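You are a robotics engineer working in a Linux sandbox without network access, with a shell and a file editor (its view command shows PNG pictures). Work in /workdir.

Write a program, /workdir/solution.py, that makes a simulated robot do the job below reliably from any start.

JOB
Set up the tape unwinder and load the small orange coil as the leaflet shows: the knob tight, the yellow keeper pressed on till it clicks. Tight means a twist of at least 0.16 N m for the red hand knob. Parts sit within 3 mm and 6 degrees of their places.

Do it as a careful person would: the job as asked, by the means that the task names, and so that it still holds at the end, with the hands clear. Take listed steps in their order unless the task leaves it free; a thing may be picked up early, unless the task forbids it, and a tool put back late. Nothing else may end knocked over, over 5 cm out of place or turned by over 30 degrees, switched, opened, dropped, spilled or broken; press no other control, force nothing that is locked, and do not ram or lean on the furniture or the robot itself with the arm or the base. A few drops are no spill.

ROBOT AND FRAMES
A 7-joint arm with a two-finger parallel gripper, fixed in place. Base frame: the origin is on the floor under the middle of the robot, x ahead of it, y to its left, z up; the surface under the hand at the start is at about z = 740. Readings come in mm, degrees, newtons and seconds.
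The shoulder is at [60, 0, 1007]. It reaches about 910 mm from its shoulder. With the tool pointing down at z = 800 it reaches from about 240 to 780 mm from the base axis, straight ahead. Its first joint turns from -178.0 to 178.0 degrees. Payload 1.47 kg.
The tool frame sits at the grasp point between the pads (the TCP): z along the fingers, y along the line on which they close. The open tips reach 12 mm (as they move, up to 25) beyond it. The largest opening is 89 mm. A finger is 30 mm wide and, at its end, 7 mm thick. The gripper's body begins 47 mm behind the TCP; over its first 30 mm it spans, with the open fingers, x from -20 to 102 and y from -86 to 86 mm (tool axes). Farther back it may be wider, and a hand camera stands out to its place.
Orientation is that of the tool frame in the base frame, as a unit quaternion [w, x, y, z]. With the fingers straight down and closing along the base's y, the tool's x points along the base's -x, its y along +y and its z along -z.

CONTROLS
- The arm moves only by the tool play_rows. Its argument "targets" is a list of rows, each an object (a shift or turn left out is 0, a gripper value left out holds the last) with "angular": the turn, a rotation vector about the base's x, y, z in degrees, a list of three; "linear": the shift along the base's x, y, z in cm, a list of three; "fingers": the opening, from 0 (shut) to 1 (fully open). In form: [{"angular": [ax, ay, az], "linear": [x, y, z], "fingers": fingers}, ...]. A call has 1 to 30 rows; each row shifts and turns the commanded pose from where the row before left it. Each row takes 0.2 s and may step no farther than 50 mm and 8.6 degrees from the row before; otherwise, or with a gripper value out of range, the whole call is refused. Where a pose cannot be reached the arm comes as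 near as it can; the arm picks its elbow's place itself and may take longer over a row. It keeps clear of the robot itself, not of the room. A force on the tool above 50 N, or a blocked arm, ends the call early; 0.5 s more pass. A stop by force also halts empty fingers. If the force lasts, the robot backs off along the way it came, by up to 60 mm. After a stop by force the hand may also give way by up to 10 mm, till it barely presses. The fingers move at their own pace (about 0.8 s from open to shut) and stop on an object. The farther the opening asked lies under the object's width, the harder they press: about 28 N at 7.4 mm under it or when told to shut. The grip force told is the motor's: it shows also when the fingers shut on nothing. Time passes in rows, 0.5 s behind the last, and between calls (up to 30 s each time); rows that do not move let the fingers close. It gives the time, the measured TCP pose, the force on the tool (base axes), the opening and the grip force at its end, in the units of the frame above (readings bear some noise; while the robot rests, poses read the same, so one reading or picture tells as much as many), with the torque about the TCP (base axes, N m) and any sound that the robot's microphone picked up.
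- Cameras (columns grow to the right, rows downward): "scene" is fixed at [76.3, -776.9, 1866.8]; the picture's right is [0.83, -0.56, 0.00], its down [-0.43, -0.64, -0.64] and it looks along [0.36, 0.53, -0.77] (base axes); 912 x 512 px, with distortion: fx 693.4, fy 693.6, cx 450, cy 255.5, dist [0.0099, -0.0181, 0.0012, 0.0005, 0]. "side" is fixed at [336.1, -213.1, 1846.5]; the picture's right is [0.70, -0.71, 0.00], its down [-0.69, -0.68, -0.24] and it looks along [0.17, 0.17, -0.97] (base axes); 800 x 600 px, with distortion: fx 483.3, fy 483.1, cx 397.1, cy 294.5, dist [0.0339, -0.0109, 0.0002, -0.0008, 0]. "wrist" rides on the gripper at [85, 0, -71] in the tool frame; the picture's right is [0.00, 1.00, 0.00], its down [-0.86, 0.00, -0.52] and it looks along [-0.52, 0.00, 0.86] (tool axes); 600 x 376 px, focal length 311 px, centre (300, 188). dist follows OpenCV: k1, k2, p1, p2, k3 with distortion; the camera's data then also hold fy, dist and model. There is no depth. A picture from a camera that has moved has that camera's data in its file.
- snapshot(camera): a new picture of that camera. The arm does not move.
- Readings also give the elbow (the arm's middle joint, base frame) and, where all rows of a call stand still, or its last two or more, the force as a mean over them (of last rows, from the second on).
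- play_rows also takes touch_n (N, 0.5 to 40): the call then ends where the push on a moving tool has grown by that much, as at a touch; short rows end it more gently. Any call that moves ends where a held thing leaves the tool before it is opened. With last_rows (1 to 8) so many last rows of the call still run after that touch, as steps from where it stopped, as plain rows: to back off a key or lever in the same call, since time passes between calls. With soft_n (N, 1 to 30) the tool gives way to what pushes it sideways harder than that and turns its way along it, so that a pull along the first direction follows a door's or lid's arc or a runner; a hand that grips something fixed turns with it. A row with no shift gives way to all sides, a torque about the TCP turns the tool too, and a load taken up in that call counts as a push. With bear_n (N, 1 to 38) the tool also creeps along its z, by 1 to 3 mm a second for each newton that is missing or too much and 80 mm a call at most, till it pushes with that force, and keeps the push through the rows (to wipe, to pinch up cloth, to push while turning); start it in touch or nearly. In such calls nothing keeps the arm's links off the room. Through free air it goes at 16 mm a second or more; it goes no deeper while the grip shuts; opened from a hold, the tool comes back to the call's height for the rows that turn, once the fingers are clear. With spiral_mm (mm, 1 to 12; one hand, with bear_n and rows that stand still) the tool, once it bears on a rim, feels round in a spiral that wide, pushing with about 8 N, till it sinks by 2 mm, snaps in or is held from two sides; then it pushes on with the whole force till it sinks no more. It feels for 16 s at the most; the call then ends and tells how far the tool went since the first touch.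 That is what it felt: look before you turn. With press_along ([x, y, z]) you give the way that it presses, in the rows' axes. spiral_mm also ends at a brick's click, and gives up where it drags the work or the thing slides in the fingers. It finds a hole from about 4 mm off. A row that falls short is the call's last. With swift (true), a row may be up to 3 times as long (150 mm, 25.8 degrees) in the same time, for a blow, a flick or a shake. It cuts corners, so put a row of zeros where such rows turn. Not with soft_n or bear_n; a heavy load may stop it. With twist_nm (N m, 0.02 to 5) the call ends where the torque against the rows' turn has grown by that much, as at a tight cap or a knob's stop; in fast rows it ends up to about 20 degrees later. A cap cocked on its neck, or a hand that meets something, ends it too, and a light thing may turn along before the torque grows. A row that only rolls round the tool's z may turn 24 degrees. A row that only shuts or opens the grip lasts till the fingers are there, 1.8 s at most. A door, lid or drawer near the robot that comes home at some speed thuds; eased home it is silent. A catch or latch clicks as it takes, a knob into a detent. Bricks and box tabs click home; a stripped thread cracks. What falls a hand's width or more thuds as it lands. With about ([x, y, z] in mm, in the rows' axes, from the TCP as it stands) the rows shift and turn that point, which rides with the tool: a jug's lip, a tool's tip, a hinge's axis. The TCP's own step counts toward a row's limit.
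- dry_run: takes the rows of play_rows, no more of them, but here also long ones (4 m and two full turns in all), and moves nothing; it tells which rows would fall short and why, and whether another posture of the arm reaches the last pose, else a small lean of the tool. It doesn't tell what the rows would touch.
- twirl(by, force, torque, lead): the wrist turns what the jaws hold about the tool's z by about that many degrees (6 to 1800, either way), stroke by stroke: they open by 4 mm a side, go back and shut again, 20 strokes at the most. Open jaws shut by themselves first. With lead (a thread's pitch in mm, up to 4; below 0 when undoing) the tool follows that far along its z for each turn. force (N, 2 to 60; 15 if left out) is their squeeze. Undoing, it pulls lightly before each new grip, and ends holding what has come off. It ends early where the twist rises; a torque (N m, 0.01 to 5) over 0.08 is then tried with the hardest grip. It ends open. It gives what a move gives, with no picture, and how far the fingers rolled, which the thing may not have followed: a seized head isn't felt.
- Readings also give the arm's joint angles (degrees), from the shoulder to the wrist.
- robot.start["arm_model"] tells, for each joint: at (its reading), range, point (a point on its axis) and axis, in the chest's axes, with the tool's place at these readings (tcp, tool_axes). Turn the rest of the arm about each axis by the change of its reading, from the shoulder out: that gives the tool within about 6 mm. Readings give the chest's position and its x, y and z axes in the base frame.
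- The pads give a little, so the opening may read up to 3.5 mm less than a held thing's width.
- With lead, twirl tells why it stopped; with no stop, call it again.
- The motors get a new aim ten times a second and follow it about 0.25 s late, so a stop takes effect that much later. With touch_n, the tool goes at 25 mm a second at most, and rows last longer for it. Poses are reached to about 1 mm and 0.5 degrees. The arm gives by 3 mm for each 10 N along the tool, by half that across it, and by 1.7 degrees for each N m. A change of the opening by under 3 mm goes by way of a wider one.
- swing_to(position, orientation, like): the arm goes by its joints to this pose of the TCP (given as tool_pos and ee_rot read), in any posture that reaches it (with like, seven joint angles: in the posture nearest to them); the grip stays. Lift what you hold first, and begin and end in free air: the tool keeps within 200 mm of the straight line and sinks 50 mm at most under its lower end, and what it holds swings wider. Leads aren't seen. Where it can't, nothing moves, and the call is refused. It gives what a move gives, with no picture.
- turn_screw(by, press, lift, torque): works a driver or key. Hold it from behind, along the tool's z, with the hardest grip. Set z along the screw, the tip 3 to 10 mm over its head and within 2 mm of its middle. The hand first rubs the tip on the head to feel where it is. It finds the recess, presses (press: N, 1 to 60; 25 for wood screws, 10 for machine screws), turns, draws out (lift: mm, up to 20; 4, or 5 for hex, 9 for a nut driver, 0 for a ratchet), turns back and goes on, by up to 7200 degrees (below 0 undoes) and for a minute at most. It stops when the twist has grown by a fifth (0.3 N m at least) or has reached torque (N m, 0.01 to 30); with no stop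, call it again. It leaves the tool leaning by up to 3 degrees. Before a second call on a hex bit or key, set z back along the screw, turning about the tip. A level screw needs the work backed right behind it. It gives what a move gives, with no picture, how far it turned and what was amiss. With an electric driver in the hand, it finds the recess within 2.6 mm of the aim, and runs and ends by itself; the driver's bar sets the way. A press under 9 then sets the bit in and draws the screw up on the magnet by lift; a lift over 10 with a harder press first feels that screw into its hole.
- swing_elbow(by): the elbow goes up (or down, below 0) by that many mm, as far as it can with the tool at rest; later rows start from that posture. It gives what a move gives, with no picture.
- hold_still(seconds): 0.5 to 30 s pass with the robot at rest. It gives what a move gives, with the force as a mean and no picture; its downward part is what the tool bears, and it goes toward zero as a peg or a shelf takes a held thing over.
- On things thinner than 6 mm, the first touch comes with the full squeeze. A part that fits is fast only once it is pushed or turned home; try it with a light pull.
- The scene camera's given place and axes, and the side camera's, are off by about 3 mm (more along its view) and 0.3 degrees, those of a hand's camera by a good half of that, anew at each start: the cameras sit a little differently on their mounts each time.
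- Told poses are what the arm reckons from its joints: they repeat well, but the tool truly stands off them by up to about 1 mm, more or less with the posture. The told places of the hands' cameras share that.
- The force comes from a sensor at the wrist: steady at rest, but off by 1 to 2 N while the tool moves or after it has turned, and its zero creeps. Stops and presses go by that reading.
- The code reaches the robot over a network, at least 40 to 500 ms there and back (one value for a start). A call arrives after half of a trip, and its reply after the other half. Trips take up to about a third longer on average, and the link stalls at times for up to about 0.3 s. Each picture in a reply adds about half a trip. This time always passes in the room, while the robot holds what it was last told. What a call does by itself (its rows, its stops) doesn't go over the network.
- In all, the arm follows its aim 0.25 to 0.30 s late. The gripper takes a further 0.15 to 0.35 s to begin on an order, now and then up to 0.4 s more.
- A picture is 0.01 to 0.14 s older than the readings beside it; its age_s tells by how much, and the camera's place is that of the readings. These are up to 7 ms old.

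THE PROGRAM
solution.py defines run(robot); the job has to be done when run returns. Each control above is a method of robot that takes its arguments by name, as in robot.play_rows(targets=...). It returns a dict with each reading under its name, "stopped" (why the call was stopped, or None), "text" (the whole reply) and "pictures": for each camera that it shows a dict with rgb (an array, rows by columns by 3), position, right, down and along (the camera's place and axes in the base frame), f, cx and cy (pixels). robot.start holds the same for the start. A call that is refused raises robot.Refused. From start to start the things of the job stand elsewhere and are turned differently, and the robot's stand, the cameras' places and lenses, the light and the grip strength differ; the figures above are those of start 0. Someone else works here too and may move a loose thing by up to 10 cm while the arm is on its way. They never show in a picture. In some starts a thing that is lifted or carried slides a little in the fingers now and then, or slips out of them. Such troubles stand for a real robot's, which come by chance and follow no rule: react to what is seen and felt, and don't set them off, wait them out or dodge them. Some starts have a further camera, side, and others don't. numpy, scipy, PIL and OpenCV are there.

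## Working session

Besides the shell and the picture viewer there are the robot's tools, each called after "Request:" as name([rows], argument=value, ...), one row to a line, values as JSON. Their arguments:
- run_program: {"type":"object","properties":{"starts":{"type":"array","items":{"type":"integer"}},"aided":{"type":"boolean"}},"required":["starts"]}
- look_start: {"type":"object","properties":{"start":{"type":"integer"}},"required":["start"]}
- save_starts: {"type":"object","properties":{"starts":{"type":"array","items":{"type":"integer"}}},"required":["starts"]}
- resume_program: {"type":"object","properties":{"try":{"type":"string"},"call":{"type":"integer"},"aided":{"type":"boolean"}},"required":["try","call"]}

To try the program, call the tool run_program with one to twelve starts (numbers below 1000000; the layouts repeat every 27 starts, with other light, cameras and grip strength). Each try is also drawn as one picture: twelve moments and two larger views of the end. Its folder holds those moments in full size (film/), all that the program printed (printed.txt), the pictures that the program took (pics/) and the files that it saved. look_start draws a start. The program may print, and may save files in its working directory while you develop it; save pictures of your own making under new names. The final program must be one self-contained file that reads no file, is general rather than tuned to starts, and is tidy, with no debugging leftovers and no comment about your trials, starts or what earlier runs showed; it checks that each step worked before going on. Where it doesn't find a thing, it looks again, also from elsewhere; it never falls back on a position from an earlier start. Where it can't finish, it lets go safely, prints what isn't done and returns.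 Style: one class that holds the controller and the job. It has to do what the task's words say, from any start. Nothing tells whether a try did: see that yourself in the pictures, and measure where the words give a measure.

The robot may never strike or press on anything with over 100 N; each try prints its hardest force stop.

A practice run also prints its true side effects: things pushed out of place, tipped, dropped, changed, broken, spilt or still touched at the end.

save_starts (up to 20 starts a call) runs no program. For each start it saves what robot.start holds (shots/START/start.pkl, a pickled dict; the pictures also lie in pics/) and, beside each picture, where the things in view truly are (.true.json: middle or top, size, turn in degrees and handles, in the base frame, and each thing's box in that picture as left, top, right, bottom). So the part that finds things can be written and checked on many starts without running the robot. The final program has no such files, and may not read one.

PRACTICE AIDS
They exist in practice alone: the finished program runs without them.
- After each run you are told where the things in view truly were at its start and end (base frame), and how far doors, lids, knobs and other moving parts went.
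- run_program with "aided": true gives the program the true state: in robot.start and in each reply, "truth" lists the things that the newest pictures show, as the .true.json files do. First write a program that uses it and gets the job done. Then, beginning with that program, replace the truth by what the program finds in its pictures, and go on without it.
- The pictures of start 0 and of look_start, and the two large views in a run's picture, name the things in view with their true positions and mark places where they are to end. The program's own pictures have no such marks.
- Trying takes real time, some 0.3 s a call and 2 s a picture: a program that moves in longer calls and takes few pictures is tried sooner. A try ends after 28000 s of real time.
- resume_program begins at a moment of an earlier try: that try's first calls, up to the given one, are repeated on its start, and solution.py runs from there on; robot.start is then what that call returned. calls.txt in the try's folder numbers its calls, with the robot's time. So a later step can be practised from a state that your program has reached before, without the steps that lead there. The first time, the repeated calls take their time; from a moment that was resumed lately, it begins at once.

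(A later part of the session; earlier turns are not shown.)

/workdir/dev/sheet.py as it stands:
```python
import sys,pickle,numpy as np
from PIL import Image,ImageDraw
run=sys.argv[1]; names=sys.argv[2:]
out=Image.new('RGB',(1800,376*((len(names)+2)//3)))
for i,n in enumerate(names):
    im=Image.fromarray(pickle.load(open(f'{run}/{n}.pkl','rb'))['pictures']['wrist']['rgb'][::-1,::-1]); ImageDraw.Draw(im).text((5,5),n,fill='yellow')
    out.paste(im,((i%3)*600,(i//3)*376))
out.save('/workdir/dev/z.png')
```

View /workdir/dev/z1.png

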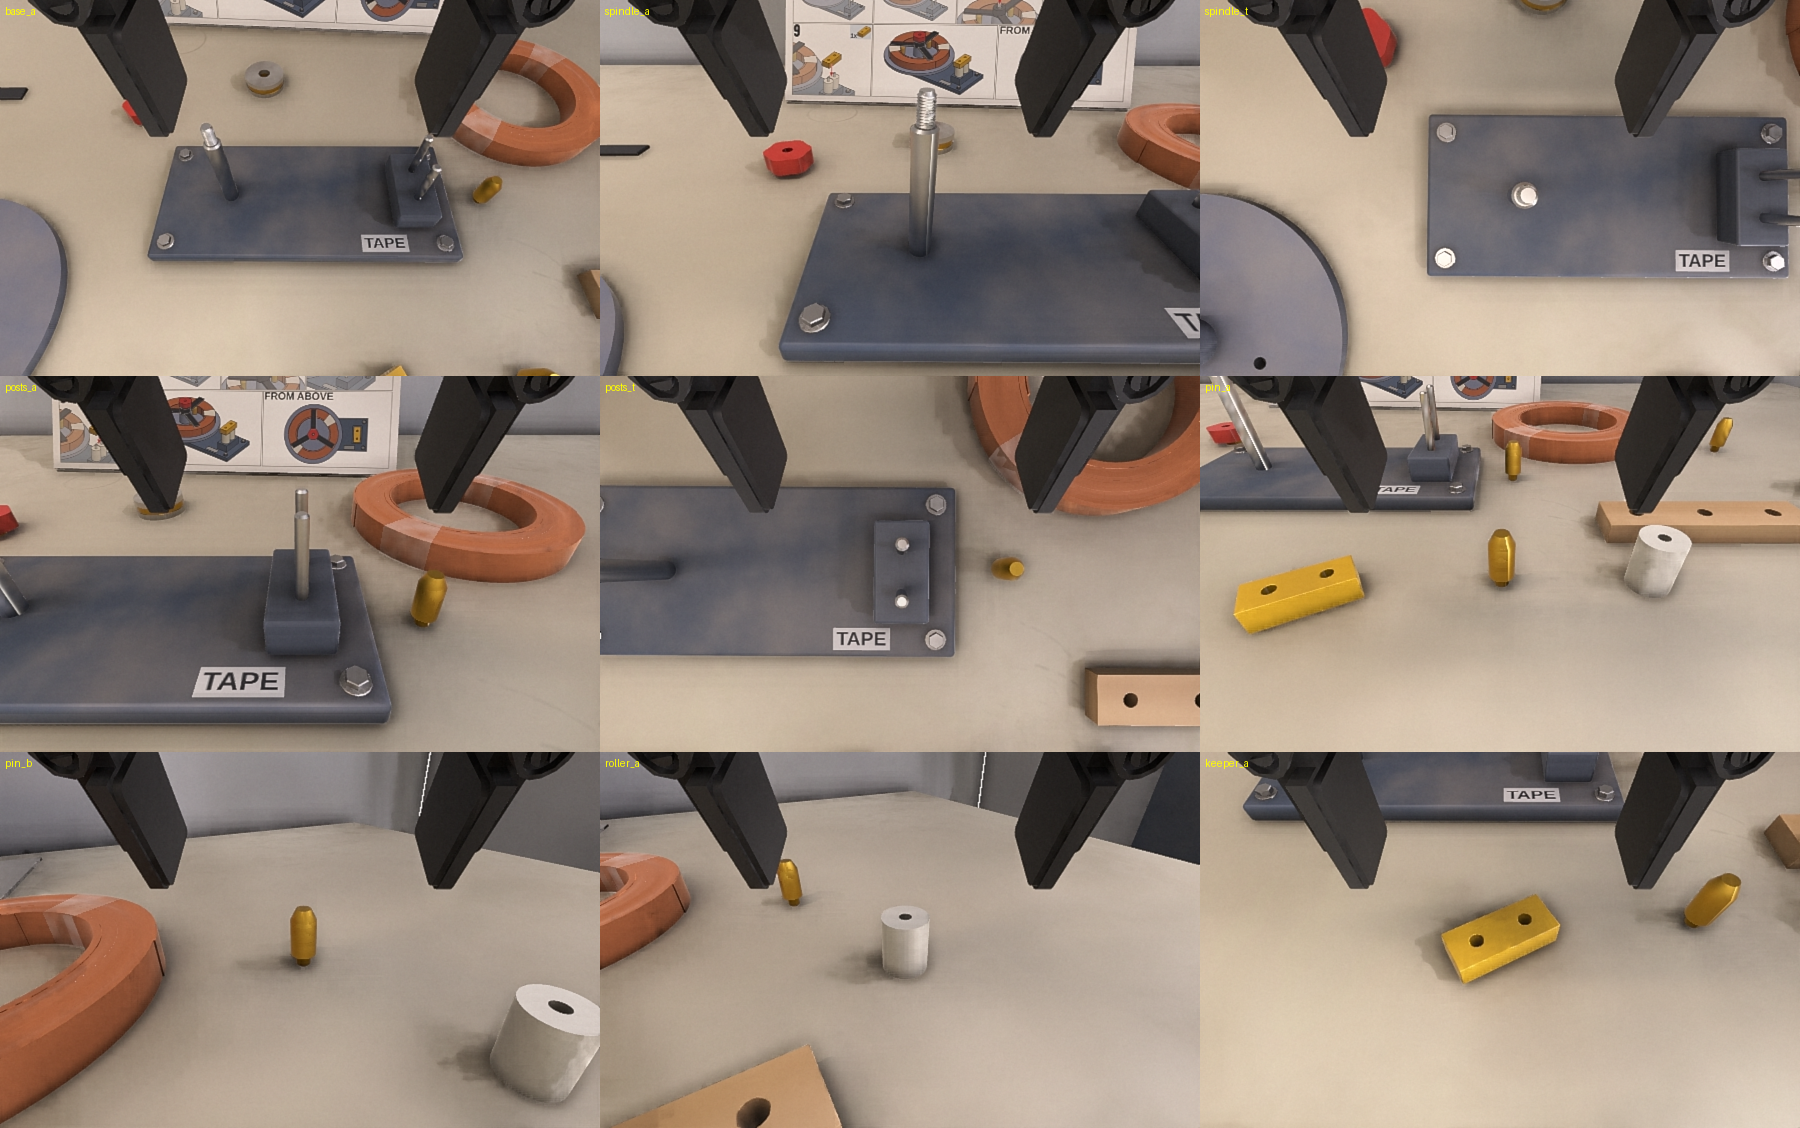

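View /workdir/dev/z.png

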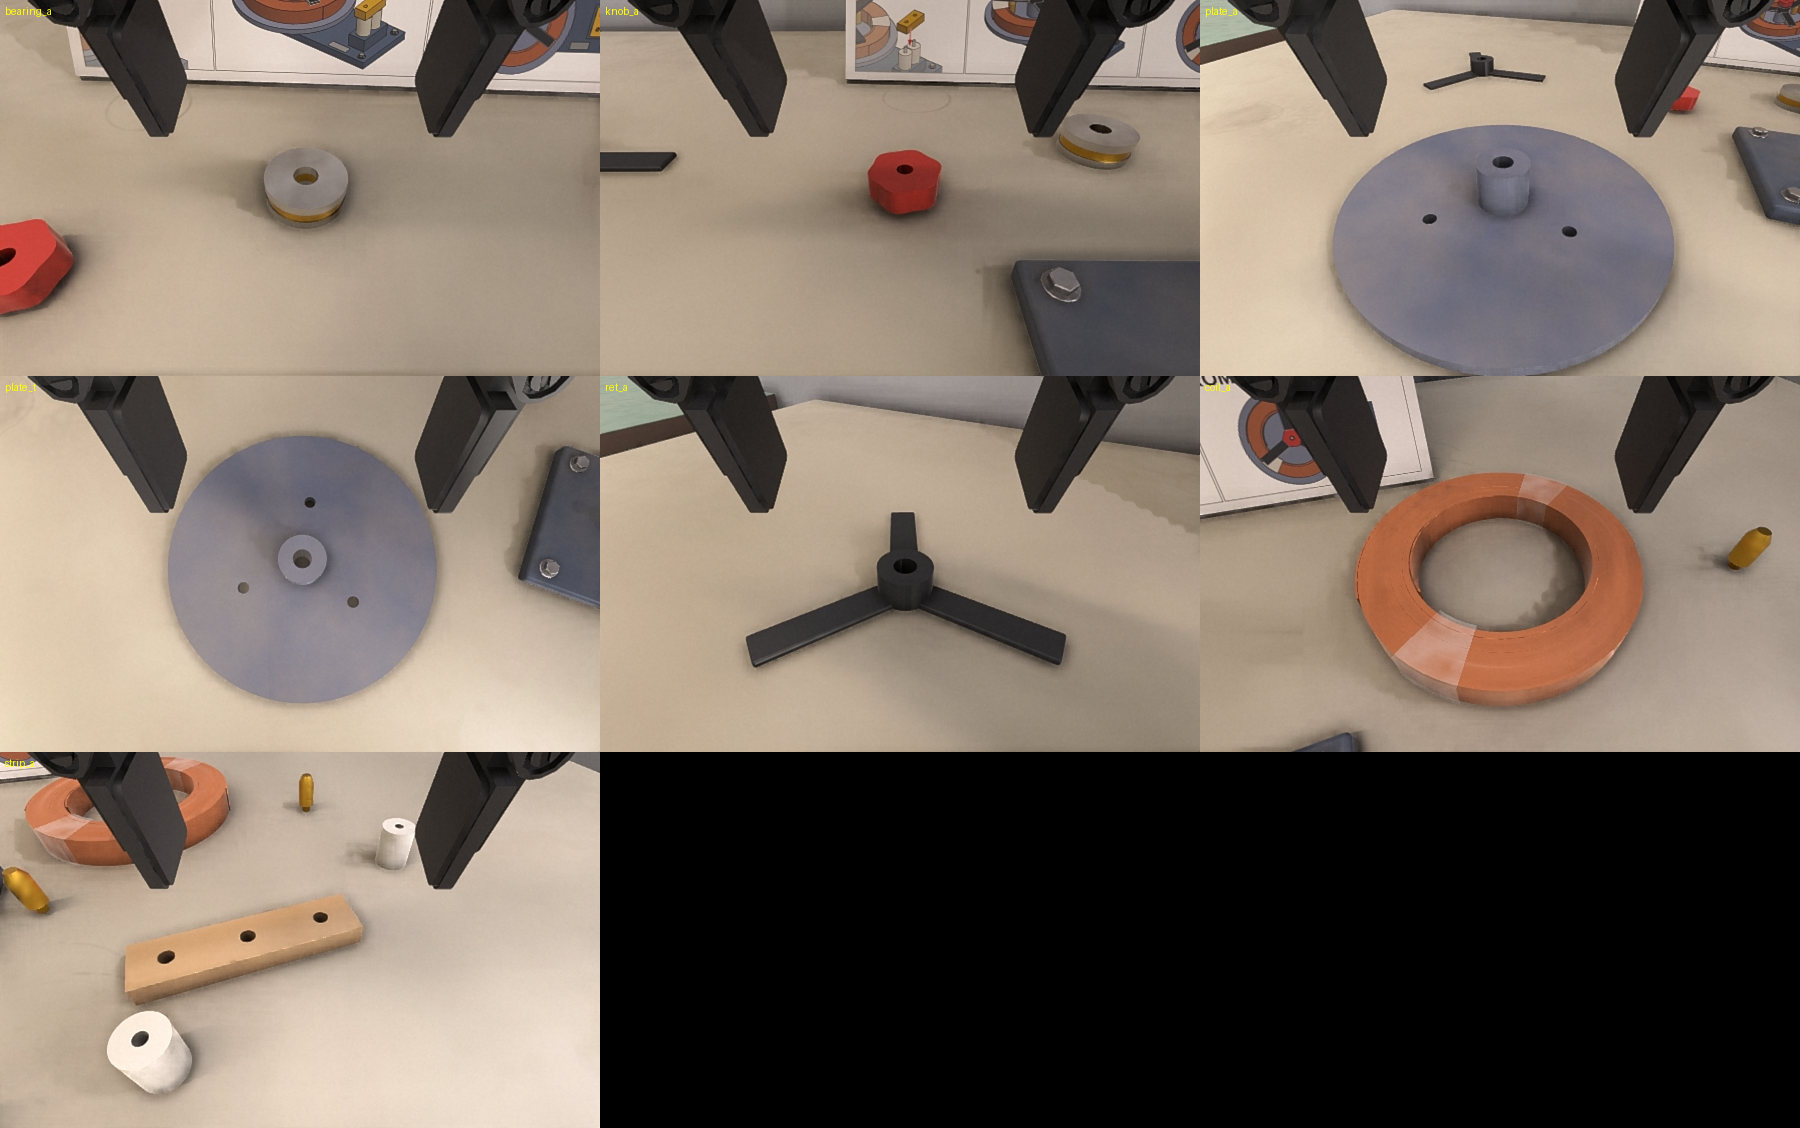

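View /workdir/runs/005_start0/film.png

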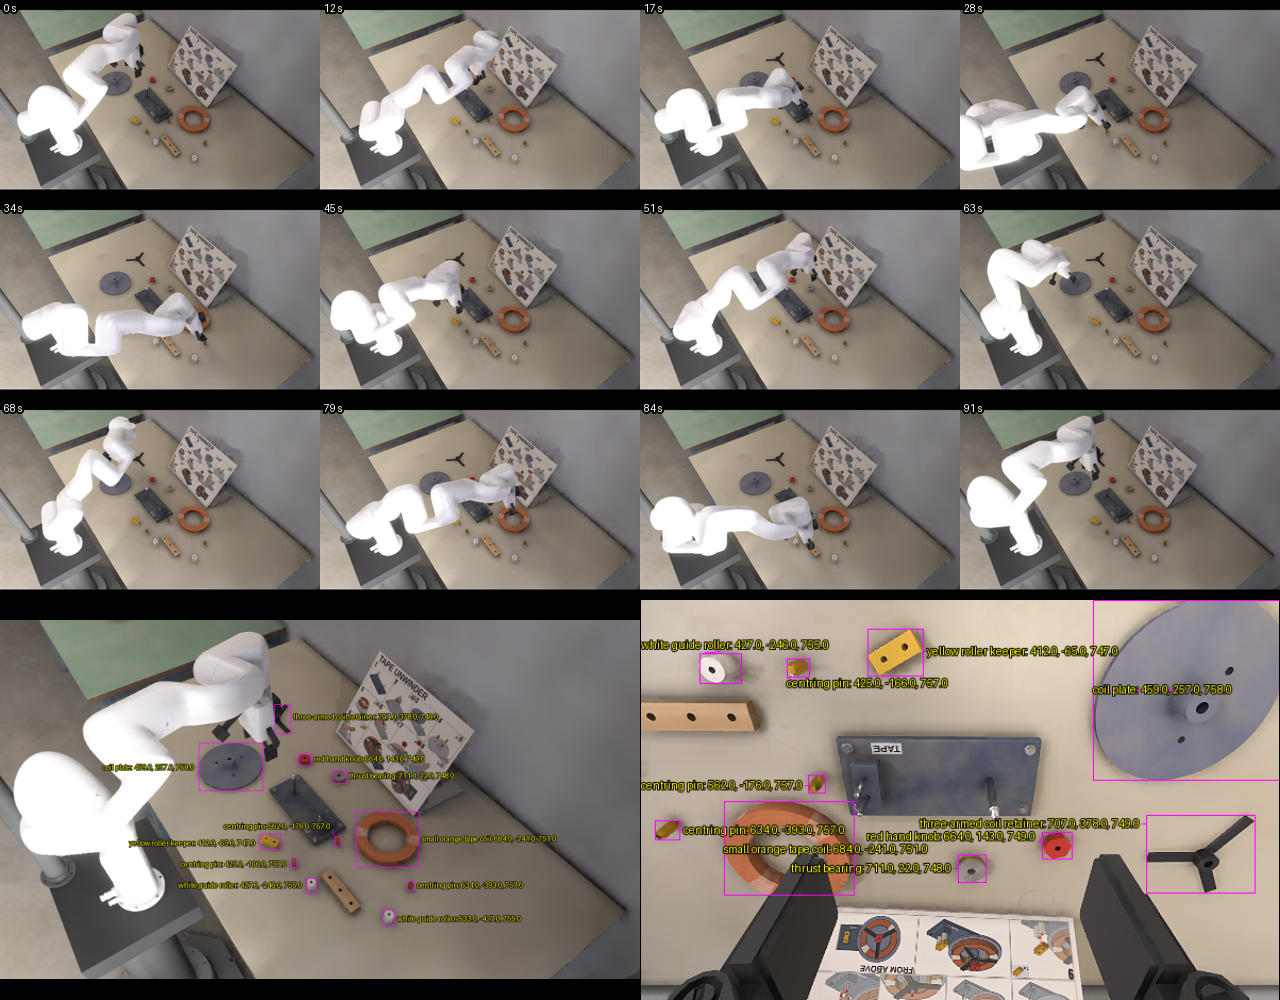

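```bash
cd /workdir; cat > dev/g.py <<'E'
import pickle,numpy as np,cv2
from PIL import Image,ImageDraw
np.set_printoptions(precision=2,suppress=True,linewidth=160)
def L(run,n,cam='wrist'): return pickle.load(open(f'/workdir/runs/{run}/{n}.pkl','rb'))['pictures'][cam]
def ray(c,u,v):
    x=(u-c['cx'])/c['f'];y=(v-c['cy'])/c['f']
    r=c['right']*x+c['down']*y+c['along'];return c['position'],r/np.linalg.norm(r)
def tri(rs):
    A=sum(np.eye(3)-np.outer(r,r) for o,r in rs);b=sum((np.eye(3)-np.outer(r,r))@o for o,r in rs);return np.linalg.solve(A,b)
def onz(c,u,v,z):
    o,r=ray(c,u,v);return o+r*(z-o[2])/r[2]
def proj(c,P):
    d=np.asarray(P,float)-c['position']; z=d@c['along']
    return np.stack([c['cx']+c['f']*(d@c['right'])/z,c['cy']+c['f']*(d@c['down'])/z],-1)
def planeview(c,o,ex,ey,w,h,k):
    """resample picture on plane through o, w x h mm, k px/mm"""
    a,b=np.meshgrid((np.arange(w*k)-w*k/2)/k,(h*k/2-np.arange(h*k))/k)
    P=np.array(o)+a[...,None]*np.array(ex)+b[...,None]*np.array(ey)
    uv=proj(c,P).astype(np.float32)
    im=Image.fromarray(cv2.remap(c['rgb'],uv[...,0],uv[...,1],cv2.INTER_CUBIC)); d=ImageDraw.Draw(im)
    st=5 if k>=6 else 10
    for t in range(-(w//2)//st*st,w//2+1,st):
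        x=w*k/2+t*k; d.line([x,0,x,8],fill='cyan'); d.text((x+2,8),str(t),fill='cyan')
    for t in range(-(h//2)//st*st,h//2+1,st):
        y=h*k/2-t*k; d.line([0,y,8,y],fill='cyan'); d.text((10,y-5),str(t),fill='cyan')
    return im
def tile(ims,fn,cols=None):
    cols=cols or len(ims); W=max(i.width for i in ims);H=max(i.height for i in ims)
    out=Image.new('RGB',(W*cols,H*((len(ims)+cols-1)//cols)))
    for i,m in enumerate(ims): out.paste(m,((i%cols)*W,(i//cols)*H))
    out.save(fn)
E
cd dev; python3 - <<'E'
from g import *
r='005_start0'
A={n:L(r,n) for n in 'base_a spindle_a spindle_t posts_a posts_t pin_a pin_b roller_a keeper_a bearing_a knob_a plate_a plate_t ret_a coil_a strip_a'.split()}
def F(n,u,v): return ray(A[n],599-u%600,375-v%376)
print('spindle top',tri([F('base_a',207,128),F('spindle_a',927,91),F('spindle_t',1525,194)]))
print('spindle foot',tri([F('base_a',231,194),F('spindle_a',919,251),F('posts_t',668,570)]))
print('post far top',tri([F('posts_a',301,491),F('posts_t',902,545),F('base_a',430,139)]))
print('post near top',tri([F('posts_a',302,514),F('posts_t',902,602),F('base_a',439,168)]))
for nm,l in dict(b1=[('base_a',165,240),('spindle_a',814,315),('spindle_t',1445,258)],b2=[('base_a',185,154),('spindle_a',844,199),('spindle_t',1446,131)],b3=[('base_a',446,242),('posts_a',357,677),('posts_t',936,640)],b4=[('spindle_t',1772,132),('posts_a',338,560),('posts_t',937,504)]).items(): print(nm,tri([F(*x) for x in l]))
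print('corner',tri([F('base_a',177,146),F('spindle_a',830,194),F('spindle_t',1429,115)]))
print('block',tri([F('posts_a',264,619),F('posts_t',874,623)]),tri([F('posts_a',273,550),F('posts_t',874,520)]),tri([F('posts_a',339,619),F('posts_t',930,623)]))
print('plate holes',tri([F('plate_a',1429,218),F('plate_t',243,588)]),tri([F('plate_a',1569,231),F('plate_t',353,602)]),tri([F('plate_a',1502,162),F('plate_t',302,559)]))
print('strip',tri([F('strip_a',166,957),F('posts_t',1131,700)]))
def side(n,o,w,h,k):
    c=A[n]; d=np.array(o)-c['position']; ex=np.array([d[1],-d[0],0]);ex/=np.linalg.norm(ex)
    return planeview(c,o,ex,[0,0,1],w,h,k)
tile([side('spindle_a',[562,38,795],40,100,8),side('posts_a',[548,-114,795],40,100,8),side('pin_b',[634,-393,760],40,50,8),side('pin_a',[425,-166,760],40,50,8)],'z.png')
E
```

```text
spindle top [560.79  37.97 835.39]
spindle foot [561.28  37.6  749.73]
post far top [ 572.01 -112.21  811.14]
post near top [ 546.8  -112.33  811.81]
b1 [519.09  84.03 754.27]
b2 [602.42  84.09 753.93]
b3 [ 517.48 -133.87  754.28]
b4 [ 603.27 -134.83  752.95]
corner [614.53  95.88 749.58]
block [531.32 -96.9  773.44] [589.98 -96.41 769.77] [ 531.41 -127.69  773.24]
plate holes [428.47 288.62 748.65] [446.48 210.1  748.05] [460.06 254.72 775.48]
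strip [ 480.03 -257.42  752.4 ]
```

View /workdir/dev/z.png

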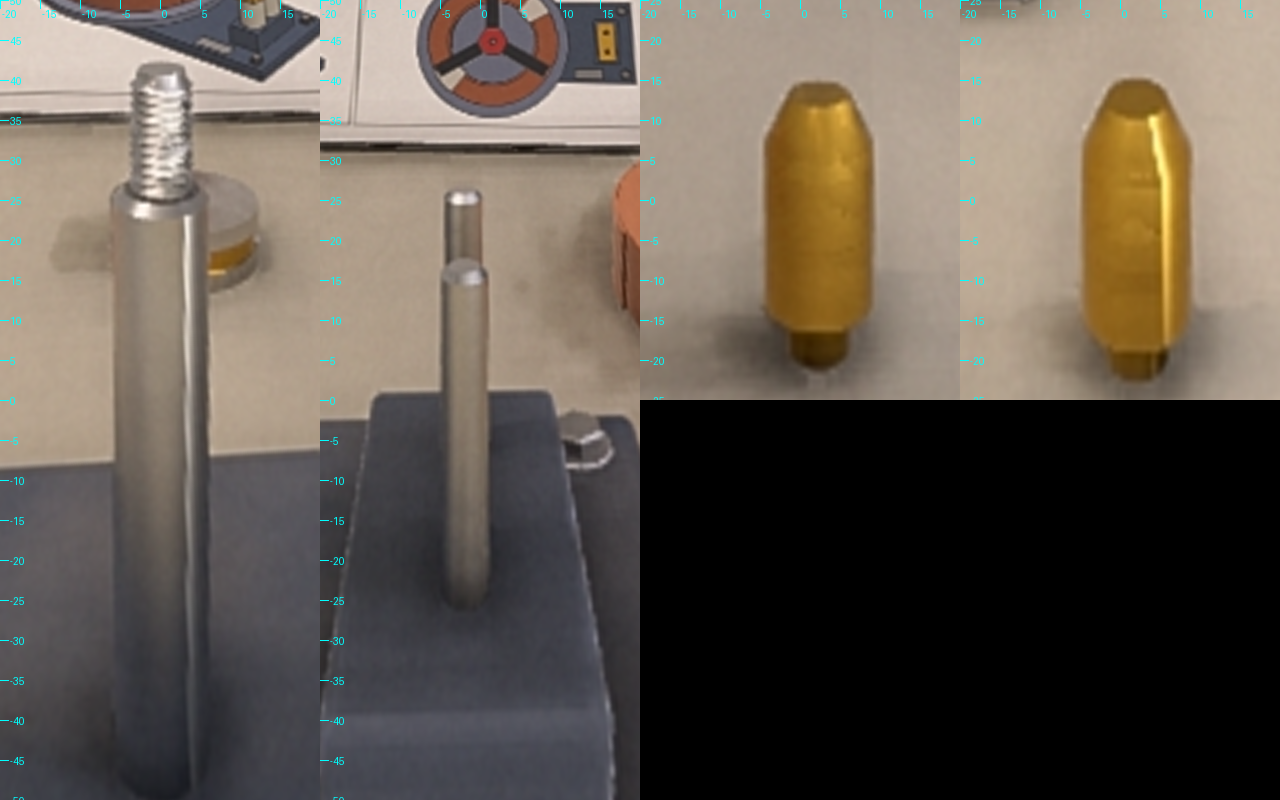

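```bash
cd /workdir/dev; python3 - <<'E'
from g import *
r='005_start0'
A={n:L(r,n) for n in 'base_a spindle_a spindle_t posts_a posts_t pin_a pin_b roller_a keeper_a bearing_a knob_a plate_a plate_t ret_a coil_a strip_a'.split()}
T=lambda n,o,w,k: planeview(A[n],o,[0,-1,0],[1,0,0],w,w,k)
tile([T('bearing_a',[711,22,756],60,7),T('knob_a',[664,143,758],60,7),T('keeper_a',[412,-65,754],60,7),T('roller_a',[533,-427,770],60,7),T('plate_t',[459,257,776],60,7),T('ret_a',[707,378,758],60,7),T('coil_a',[684,-241,762],210,2),T('ret_a',[707,378,744],210,2)],'z.png',4)
import pickle
for s in (0,1,4):
    m=pickle.load(open(f'../shots/{s}/start.pkl','rb'))['arm_model']
    from scipy.spatial.transform import Rotation as Rot
    P=np.array(m['point']);Ax=np.array(m['axis']);tcp=np.array(m['tcp']);Rt=np.array(m['tool_axes'])
    for i in range(7):
        R=Rot.from_rotvec(-np.radians(m['at'][i])*Ax[i]).as_matrix()
        P[i+1:]=(P[i+1:]-P[i])@R.T+P[i];Ax[i+1:]=Ax[i+1:]@R.T;tcp=R@(tcp-P[i])+P[i];Rt=Rt@R.T
    print(np.hstack([P,Ax]),tcp,Rt,m['range'])
E
```

```text
[[ 60.     0.     0.     0.     0.     1.  ]
 [ 60.     0.     0.     0.     1.     0.  ]
 [ 59.99  -0.05 293.03   0.     0.     1.  ]
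 [112.44   0.04 293.     0.     1.    -0.  ]
 [ 34.89   0.   635.5   -0.     0.     1.  ]
 [ 34.89   0.   635.5    0.     1.    -0.  ]
 [-41.15   0.06 732.55  -0.     0.     1.  ]] [-41.2    0.13 882.35] [[-1.  0. -0.]
 [-0. -1.  0.]
 [-0.  0.  1.]] [[-175.0, 175.0], [-116.0, 118.0], [-175.0, 175.0], [-3.0, 181.0], [-175.0, 175.0], [-95.0, 178.0], [-175.0, 175.0]]
[[ 60.     0.     0.     0.     0.     1.  ]
 [ 60.     0.     0.     0.     1.     0.  ]
 [ 59.97   0.04 292.99   0.     0.     1.  ]
 [112.54  -0.02 293.     0.     1.     0.  ]
 [ 35.13   0.06 635.52   0.     0.     1.  ]
 [ 35.13   0.06 635.52   0.     1.    -0.  ]
 [-40.83   0.05 732.52   0.     0.     1.  ]] [-40.82   0.08 882.32] [[-1.  0.  0.]
 [-0. -1.  0.]
 [ 0.  0.  1.]] [[-175.0, 175.0], [-116.0, 118.0], [-175.0, 175.0], [-3.0, 181.0], [-175.0, 175.0], [-95.0, 178.0], [-175.0, 175.0]]
[[ 60.     0.     0.     0.     0.     1.  ]
 [ 60.     0.     0.     0.     1.     0.  ]
 [ 60.02  -0.06 292.98  -0.    -0.     1.  ]
 [112.51  -0.   292.97   0.     1.     0.  ]
 [ 34.96  -0.   635.42   0.     0.     1.  ]
 [ 34.96  -0.   635.42   0.     1.    -0.  ]
 [-41.07  -0.02 732.49   0.     0.     1.  ]] [-41.1   -0.05 882.29] [[-1.  0.  0.]
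 [-0. -1.  0.]
 [ 0.  0.  1.]] [[-175.0, 175.0], [-116.0, 118.0], [-175.0, 175.0], [-3.0, 181.0], [-175.0, 175.0], [-95.0, 178.0], [-175.0, 175.0]]
```

View /workdir/dev/z.png

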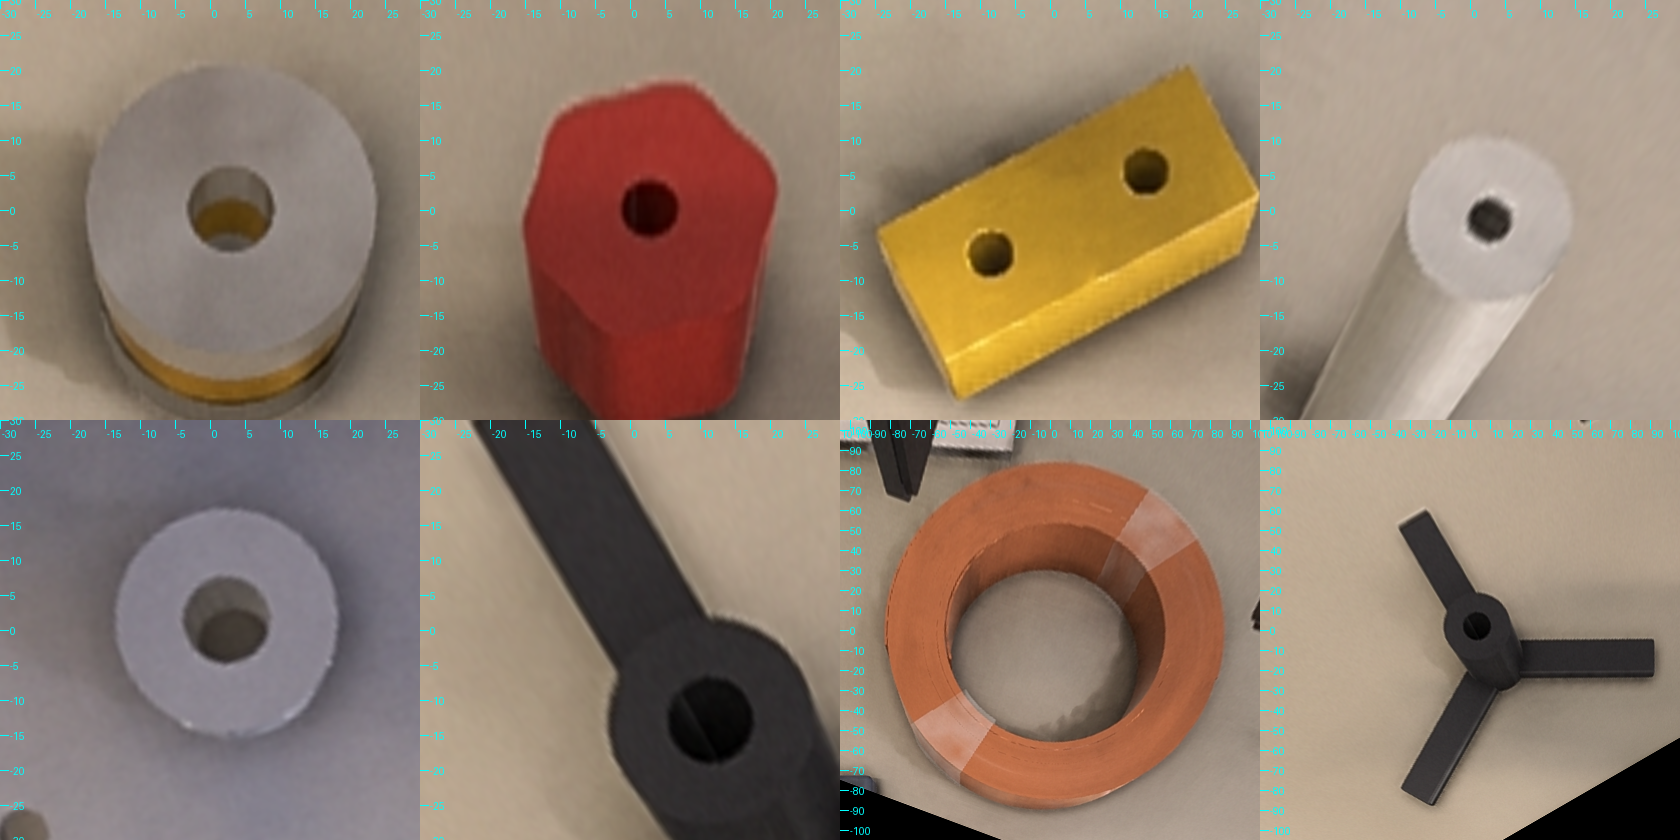

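```bash
cd /workdir
cat > dev/lib1.py <<'E'
import numpy as np, pickle
from scipy.spatial.transform import Rotation as Rot
np.set_printoptions(precision=2,suppress=True,linewidth=170)
def q2R(q): return Rot.from_quat([q[1],q[2],q[3],q[0]]).as_matrix()
def R2q(R):
    q=Rot.from_matrix(R).as_quat(); return [float(q[3]),float(q[0]),float(q[1]),float(q[2])]
def rot(ax,deg): return Rot.from_rotvec(np.radians(deg)*np.asarray(ax,float)/np.linalg.norm(ax)).as_matrix()
def ori(yaw=0,tilt=0): return rot([0,0,1],yaw)@rot([0,1,0],-tilt)@np.diag([1.,-1,-1])
class B:
    def __init__(s,robot):
        s.r=robot; s.last=robot.start; s.sync()
    def sync(s): s.cp=s.p; s.cR=s.R
    @property
    def p(s): return np.array(s.last['tool_pos'])
    @property
    def R(s): return q2R(s.last['ee_rot'])
    def rep(s,t):
        l=s.last
        extra=[x for x in l['text'].split('\n') if x.split(':')[0] not in ('clock','tool_pos','ee_rot','wrist_force','torque','width','grip_force','joint angles','elbow','chest position','chest axes',"joints allow a turn about the tool's z of")]
        print(t,'cmd',s.cp,'err',s.p-s.cp,np.degrees(Rot.from_matrix(s.R@s.cR.T).as_rotvec()),'F',l['wrist_force'],'T',l['torque'],'w',l['width'],l['grip_force'],'t',l['clock'],extra)
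    def go(s,p,R=None,f=None,step=40,astep=8,hold=0,t='go',**k):
        R=s.cR if R is None else R
        d=np.array(p,float)-s.cp; a=np.degrees(Rot.from_matrix(R@s.cR.T).as_rotvec())
        n=max(1,int(np.ceil(max(np.linalg.norm(d)/step,np.linalg.norm(a)/astep))))
        row={'linear':(d/n/10).tolist(),'angular':(a/n).tolist()}
        if f is not None: row['fingers']=f
        rows=[row]*n+[{}]*hold
        s.cp=np.array(p,float); s.cR=R
        for i in range(0,len(rows),30):
            s.last=s.r.play_rows(targets=rows[i:i+30],**k)
            if s.last['stopped']: break
        s.rep(t)
        if s.last['stopped']: s.sync()
        return s.last
    def by(s,d,**k): return s.go(s.cp+d,**k)
    def grip(s,f): return s.by([0,0,0],f=f,t='grip')
    def home(s,p=(500,0,1000),R=ori(0,0)):
        s.last=s.r.swing_to(position=list(p),orientation=R2q(R),like=[0,0,0,100,0,80,0]); s.cp=np.array(p,float); s.cR=R; s.rep('home'); print(s.last['joint angles'])
    def snap(s,name,cam='wrist'):
        r=s.r.snapshot(camera=cam); r=dict(r); r['state']={k:v for k,v in s.last.items() if k!='pictures'}
        pickle.dump(r,open(f'{name}.pkl','wb'))
        return r
E
cat > dev/p3.py <<'E'
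def run(robot):
    b=B(robot); b.home()
    b.by([0,0,0]); b.by([0,0,0])
    b.go([560,-40,930]); b.by([0,0,0],hold=2); b.by([0,0,0])
    for i in range(6): b.by([0.1,0,0])
    for i in range(4): b.by([0,0.2,0])
    for y in (-135,-45,45,135):
        b.go([560,-40,930],ori(y/2),astep=8); b.go([560,-40,930],ori(y),hold=2); b.snap(f'cal{y}')
    b.go([560,-40,930],ori(0))
    b.go([380,60,800],f=0); b.by([0,0,-25]); b.snap('shut')
    b.by([0,0,-20],touch_n=3); b.by([0,0,0],hold=2); b.by([0,0,1],hold=2); b.by([0,0,5])
    b.by([0,0,-10],touch_n=2,step=1); b.by([0,0,0],hold=2); b.by([0,0,5])
    b.go([380,60,900],f=1)
    b.go([711,22,900],ori(90)); b.go([711,22,800],f=.7,hold=2); b.snap('pre'); b.go([711,22,769],hold=1); b.grip(0); b.snap('held0')
    b.go([711,22,900]); b.go([561,40,900],ori(0),hold=3); b.snap('held1')
    b.go([561,40,870],hold=2); b.snap('held2')
    b.by([0,0,-95],touch_n=4); b.by([0,0,0],hold=2); b.snap('held3')
E
cat dev/lib1.py dev/p3.py > solution.py
```

```text
(no output)
```

Request:
run_program(starts=[0], aided=true)

```text
start 0: the program ran to its end; ended at 77 s after 54 calls; force stops 0; side effects: tt bearing is still touched; picture: runs/006_start0/film.png
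truly, at the start (base frame, mm): thrust bearing middle [711.0, 22.0, 748.0], turned 94.0 degrees; coil plate middle [459.0, 257.0, 758.0], turned 163.0 degrees; centring pin middle [562.0, -176.0, 757.0], turned -145.0 degrees; centring pin middle [425.0, -166.0, 757.0], turned 95.0 degrees; centring pin middle [634.0, -393.0, 757.0], turned -138.0 degrees; small orange tape coil middle [684.0, -241.0, 751.0], turned -85.0 degrees; three-armed coil retainer middle [707.0, 378.0, 749.0], turned -59.0 degrees; white guide roller middle [427.0, -246.0, 755.0], turned -2.0 degrees; white guide roller middle [533.0, -427.0, 755.0], turned 131.0 degrees; red hand knob middle [664.0, 143.0, 749.0], turned 165.0 degrees; yellow roller keeper middle [412.0, -65.0, 747.0], turned -152.0 degrees
truly, at the end (base frame, mm): thrust bearing middle [560.0, 40.0, 770.0], turned 8.0 degrees; coil plate middle [459.0, 257.0, 758.0], turned 163.0 degrees; centring pin middle [562.0, -176.0, 757.0], turned -145.0 degrees; centring pin middle [425.0, -166.0, 757.0], turned 95.0 degrees; centring pin middle [634.0, -393.0, 757.0], turned -138.0 degrees; small orange tape coil middle [684.0, -241.0, 751.0], turned -85.0 degrees; three-armed coil retainer middle [707.0, 378.0, 749.0], turned -59.0 degrees; white guide roller middle [427.0, -246.0, 755.0], turned -2.0 degrees; white guide roller middle [533.0, -427.0, 755.0], turned 131.0 degrees; red hand knob middle [664.0, 143.0, 749.0], turned 165.0 degrees; yellow roller keeper middle [412.0, -65.0, 747.0], turned -152.0 degrees; leaflet middle [909.0, -18.0, 873.0], turned -94.0 degrees
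0. ] [0. 0. 0.] F [0.2, -0.2, -0.1] T [0.01, 0.02, 0.0] w 0.0 19.1 t 47.7 ['mean force: [0.15, -0.13, -0.09]']
go cmd [379.5  60.  765.4] err [ 0.1 -0.1  0.1] [0. 0. 0.] F [-0.1, -0.5, -0.4] T [0.07, -0.01, 0.0] w 0.0 19.5 t 49.0 ['mean force: [-0.02, -0.4, -0.31]']
go cmd [379.5  60.  770.4] err [-0.1 -0.2  0.3] [0. 0. 0.] F [0.0, -0.2, -0.2] T [0.03, 0.01, -0.01] w 0.0 18.7 t 49.9 []
go cmd [379.5  60.  760.4] err [ 0.3 -0.1  4.2] [-0.   -0.11 -0.  ] F [-0.4, 0.1, 1.1] T [-0.02, -0.05, 0.01] w 0.0 19.1 t 52.0 ["stopped in row 8: the force on the tool changed by as much as was asked; the commanded pose now lies on the row's line, as far along as the tool got"]
go cmd [379.8  59.9 764.6] err [0. 0. 0.] [0. 0. 0.] F [-0.3, 0.0, 0.9] T [0.01, -0.05, 0.0] w 0.0 19.2 t 53.3 ['mean force: [-0.34, 0.08, 0.99]']
go cmd [379.8  59.9 769.6] err [ 0.1  0.1 -0.1] [0. 0. 0.] F [0.1, 0.1, 0.2] T [-0.02, 0.02, 0.0] w 0.0 19.2 t 54.2 []
go cmd [380.  60. 900.] err [-0.8  0.1  0. ] [-0.11  0.11  0.57] F [0.1, 0.4, -0.2] T [-0.06, 0.02, 0.0] w 88.4 0.0 t 55.7 []
go cmd [711.  22. 900.] err [-0.2 -0.1  0. ] [0.   0.   0.32] F [0.5, 1.4, -2.0] T [-0.2, 0.06, 0.0] w 88.4 0.0 t 58.8 []
go cmd [711.  22. 800.] err [ 0.   0.1 -0.1] [ 0.08 -0.24  0.16] F [0.5, 0.9, -2.4] T [-0.13, 0.06, 0.0] w 62.4 0.0 t 60.5 ['mean force: [0.72, 0.97, -2.63]']
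go cmd [711.  22. 769.] err [-0.2 -0.5 -0.8] [ 0.08 -0.24  0.16] F [0.4, 1.1, -2.7] T [-0.17, 0.05, 0.0] w 62.4 0.2 t 61.8 []
grip cmd [711.  22. 769.] err [-0.2  0.   0.3] [ 0.08 -0.24  0.16] F [0.2, 0.9, -2.2] T [-0.15, 0.0, 0.0] w 42.0 27.8 t 63.6 ['mean force: [0.34, 1.02, -2.25]']
go cmd [711.  22. 900.] err [ 0.  -0.4  0. ] [ 0.08 -0.08  0.16] F [0.4, 0.7, -3.7] T [-0.11, 0.05, 0.0] w 42.0 27.4 t 65.4 []
go cmd [561.  40. 900.] err [-0.1 -0.1  0.3] [-0.11 -0.11  0.46] F [0.0, 0.0, -1.5] T [-0.01, 0.0, 0.0] w 41.6 26.4 t 69.1 ['mean force: [-0.06, 0.05, -1.3]']
go cmd [561.  40. 870.] err [-0.1 -1.1 -0.2] [-0.23 -0.11  0.46] F [0.0, 0.2, -1.5] T [-0.03, 0.0, 0.01] w 41.6 26.6 t 70.6 ['mean force: [0.11, 0.08, -1.61]']
go cmd [561.  40. 775.] err [ 0.2 -0.3 16.4] [-0.11 -0.23  0.46] F [0.3, 0.0, 0.6] T [0.01, 0.05, 0.01] w 41.6 27.0 t 75.0 ["stopped in row 3: the force on the tool changed by as much as was asked; the commanded pose now lies on the row's line, as far along as the tool got"]
go cmd [561.2  39.7 791.4] err [0. 0. 0.] [0. 0. 0.] F [-0.3, -0.1, 0.6] T [0.01, 0.0, 0.0] w 41.6 26.8 t 76.3 ['mean force: [-0.17, -0.03, 0.62]']
```

```bash
cd /workdir; head -26 runs/006_start0/printed.txt | cut -c1-330; python3 dev/sheet.py runs/006_start0 cal-135 cal-45 cal45 shut pre held0 held1 held2 held3
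```

```text
home cmd [ 500.    0. 1000.] err [-0.1 -0.3 -0.6] [ 0.34  0.11 -0.23] F [-1.4, -3.4, 8.0] T [0.49, -0.21, 0.01] w 88.8 0.2 t 3.8 []
[3.2, -6.8, -3.2, 119.0, -0.1, 67.8, 0.2]
go cmd [ 500.    0. 1000.] err [-0.1  0.  -0.3] [0.34 0.   0.  ] F [-1.7, -3.4, 7.9] T [0.49, -0.26, 0.0] w 88.8 0.0 t 4.7 ['mean force: [-1.54, -3.25, 7.89]']
go cmd [ 500.    0. 1000.] err [-0.1  0.  -0.3] [0.34 0.   0.  ] F [-1.5, -3.5, 7.9] T [0.5, -0.23, 0.0] w 88.8 0.0 t 5.5 ['mean force: [-1.59, -3.48, 7.87]']
go cmd [560. -40. 930.] err [ 0.2 -0.1  0.6] [0. 0. 0.] F [-1.6, -3.4, 8.3] T [0.5, -0.25, 0.0] w 88.8 0.1 t 6.8 []
go cmd [560. -40. 930.] err [-0.3  0.1  0.3] [ 0.   -0.11  0.  ] F [-1.6, -3.1, 8.0] T [0.46, -0.23, 0.0] w 88.8 0.1 t 8.1 ['mean force: [-1.52, -3.25, 7.95]']
go cmd [560. -40. 930.] err [-0.3  0.2  0.3] [ 0.   -0.11  0.  ] F [-1.3, -3.4, 7.8] T [0.5, -0.2, 0.01] w 88.8 0.1 t 9.0 ['mean force: [-1.46, -3.31, 7.89]']
go cmd [560.1 -40.  930. ] err [-0.4  0.2  0.3] [ 0.   -0.11  0.  ] F [-1.5, -3.4, 7.7] T [0.5, -0.23, 0.0] w 88.8 0.1 t 9.9 []
go cmd [560.2 -40.  930. ] err [-0.5  0.2  0.3] [ 0.   -0.11  0.  ] F [-1.5, -3.5, 7.9] T [0.51, -0.23, 0.01] w 88.8 0.0 t 10.8 []
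go cmd [560.3 -40.  930. ] err [-0.6  0.2  0.3] [ 0.   -0.11  0.  ] F [-1.5, -3.4, 7.8] T [0.5, -0.23, 0.0] w 88.8 0.2 t 11.6 []
go cmd [560.4 -40.  930. ] err [-0.7  0.2  0.3] [ 0.   -0.11  0.  ] F [-1.5, -3.4, 7.9] T [0.5, -0.22, 0.01] w 88.8 0.1 t 12.5 []
go cmd [560.5 -40.  930. ] err [-0.8  0.2  0.3] [ 0.   -0.11  0.  ] F [-1.5, -3.4, 7.9] T [0.5, -0.22, 0.01] w 88.8 0.1 t 13.4 []
go cmd [560.6 -40.  930. ] err [-0.9  0.2  0.3] [ 0.   -0.11  0.  ] F [-1.7, -3.4, 7.9] T [0.5, -0.25, 0.0] w 88.8 0.2 t 14.3 []
go cmd [560.6 -39.8 930. ] err [ 0.5  0.1 -0.1] [ 0.   -0.11  0.  ] F [-1.6, -3.5, 8.1] T [0.51, -0.24, 0.0] w 88.8 0.0 t 15.2 []
go cmd [560.6 -39.6 930. ] err [ 0.5 -0.2  0. ] [ 0.   -0.11  0.  ] F [-1.4, -3.5, 8.0] T [0.51, -0.2, 0.0] w 88.8 0.1 t 16.1 []
go cmd [560.6 -39.4 930. ] err [-0.1  0.3  0.4] [ 0.   -0.11  0.  ] F [-1.5, -2.9, 8.0] T [0.43, -0.22, 0.0] w 88.8 0.1 t 16.9 []
go cmd [560.6 -39.2 930. ] err [-0.1 -0.   0.3] [ 0.   -0.11  0.  ] F [-1.5, -3.1, 8.0] T [0.46, -0.21, 0.0] w 88.8 0.0 t 17.8 []
go cmd [560. -40. 930.] err [-0.3 -0.5  0.4] [-0.16 -0.03 -0.07] F [-1.8, -2.7, 6.7] T [0.39, -0.27, 0.0] w 88.8 0.1 t 20.3 []
go cmd [560. -40. 930.] err [0.4 0.3 0.6] [-0.11 -0.04  0.03] F [-0.7, -1.5, 3.3] T [0.22, -0.11, 0.0] w 88.8 0.0 t 23.2 ['mean force: [-0.68, -1.4, 3.15]']
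go cmd [560. -40. 930.] err [-0.4  0.3  0.6] [-0.02 -0.11  0.01] F [-1.3, -3.6, 8.0] T [0.53, -0.19, 0.0] w 88.8 0.0 t 27.1 []
go cmd [560. -40. 930.] err [-0.4  0.2  0.7] [-0.04 -0.11 -0.13] F [-1.4, -3.4, 7.3] T [0.5, -0.2, 0.0] w 88.8 0.0 t 28.8 ['mean force: [-1.26, -3.32, 7.53]']
go cmd [560. -40. 930.] err [-0.4  0.4  0. ] [ 0.02 -0.11  0.1 ] F [-1.5, -3.5, 8.3] T [0.53, -0.23, 0.0] w 88.8 0.0 t 31.4 []
go cmd [560. -40. 930.] err [-0.4  0.4  0. ] [ 0.04 -0.11 -0.08] F [-1.1, -3.3, 7.5] T [0.49, -0.16, 0.01] w 88.8 0.1 t 33.1 ['mean force: [-1.13, -3.34, 7.37]']
go cmd [560. -40. 930.] err [-0.4  0.4  0. ] [ 0.06 -0.1   0.01] F [-1.4, -2.8, 7.0] T [0.42, -0.21, 0.0] w 88.8 0.0 t 34.6 []
go cmd [560. -40. 930.] err [-0.5  0.1  0.2] [ 0.11 -0.04  0.33] F [-0.7, -1.7, 2.9] T [0.25, -0.11, 0.0] w 88.8 0.1 t 37.5 ['mean force: [-0.75, -1.51, 2.96]']
go cmd [560. -40. 930.] err [-0.3  0.3  0.4] [0. 0. 0.] F [-1.7, -3.5, 8.3] T [0.51, -0.25, 0.0] w 88.8 0.0 t 41.8 []
```

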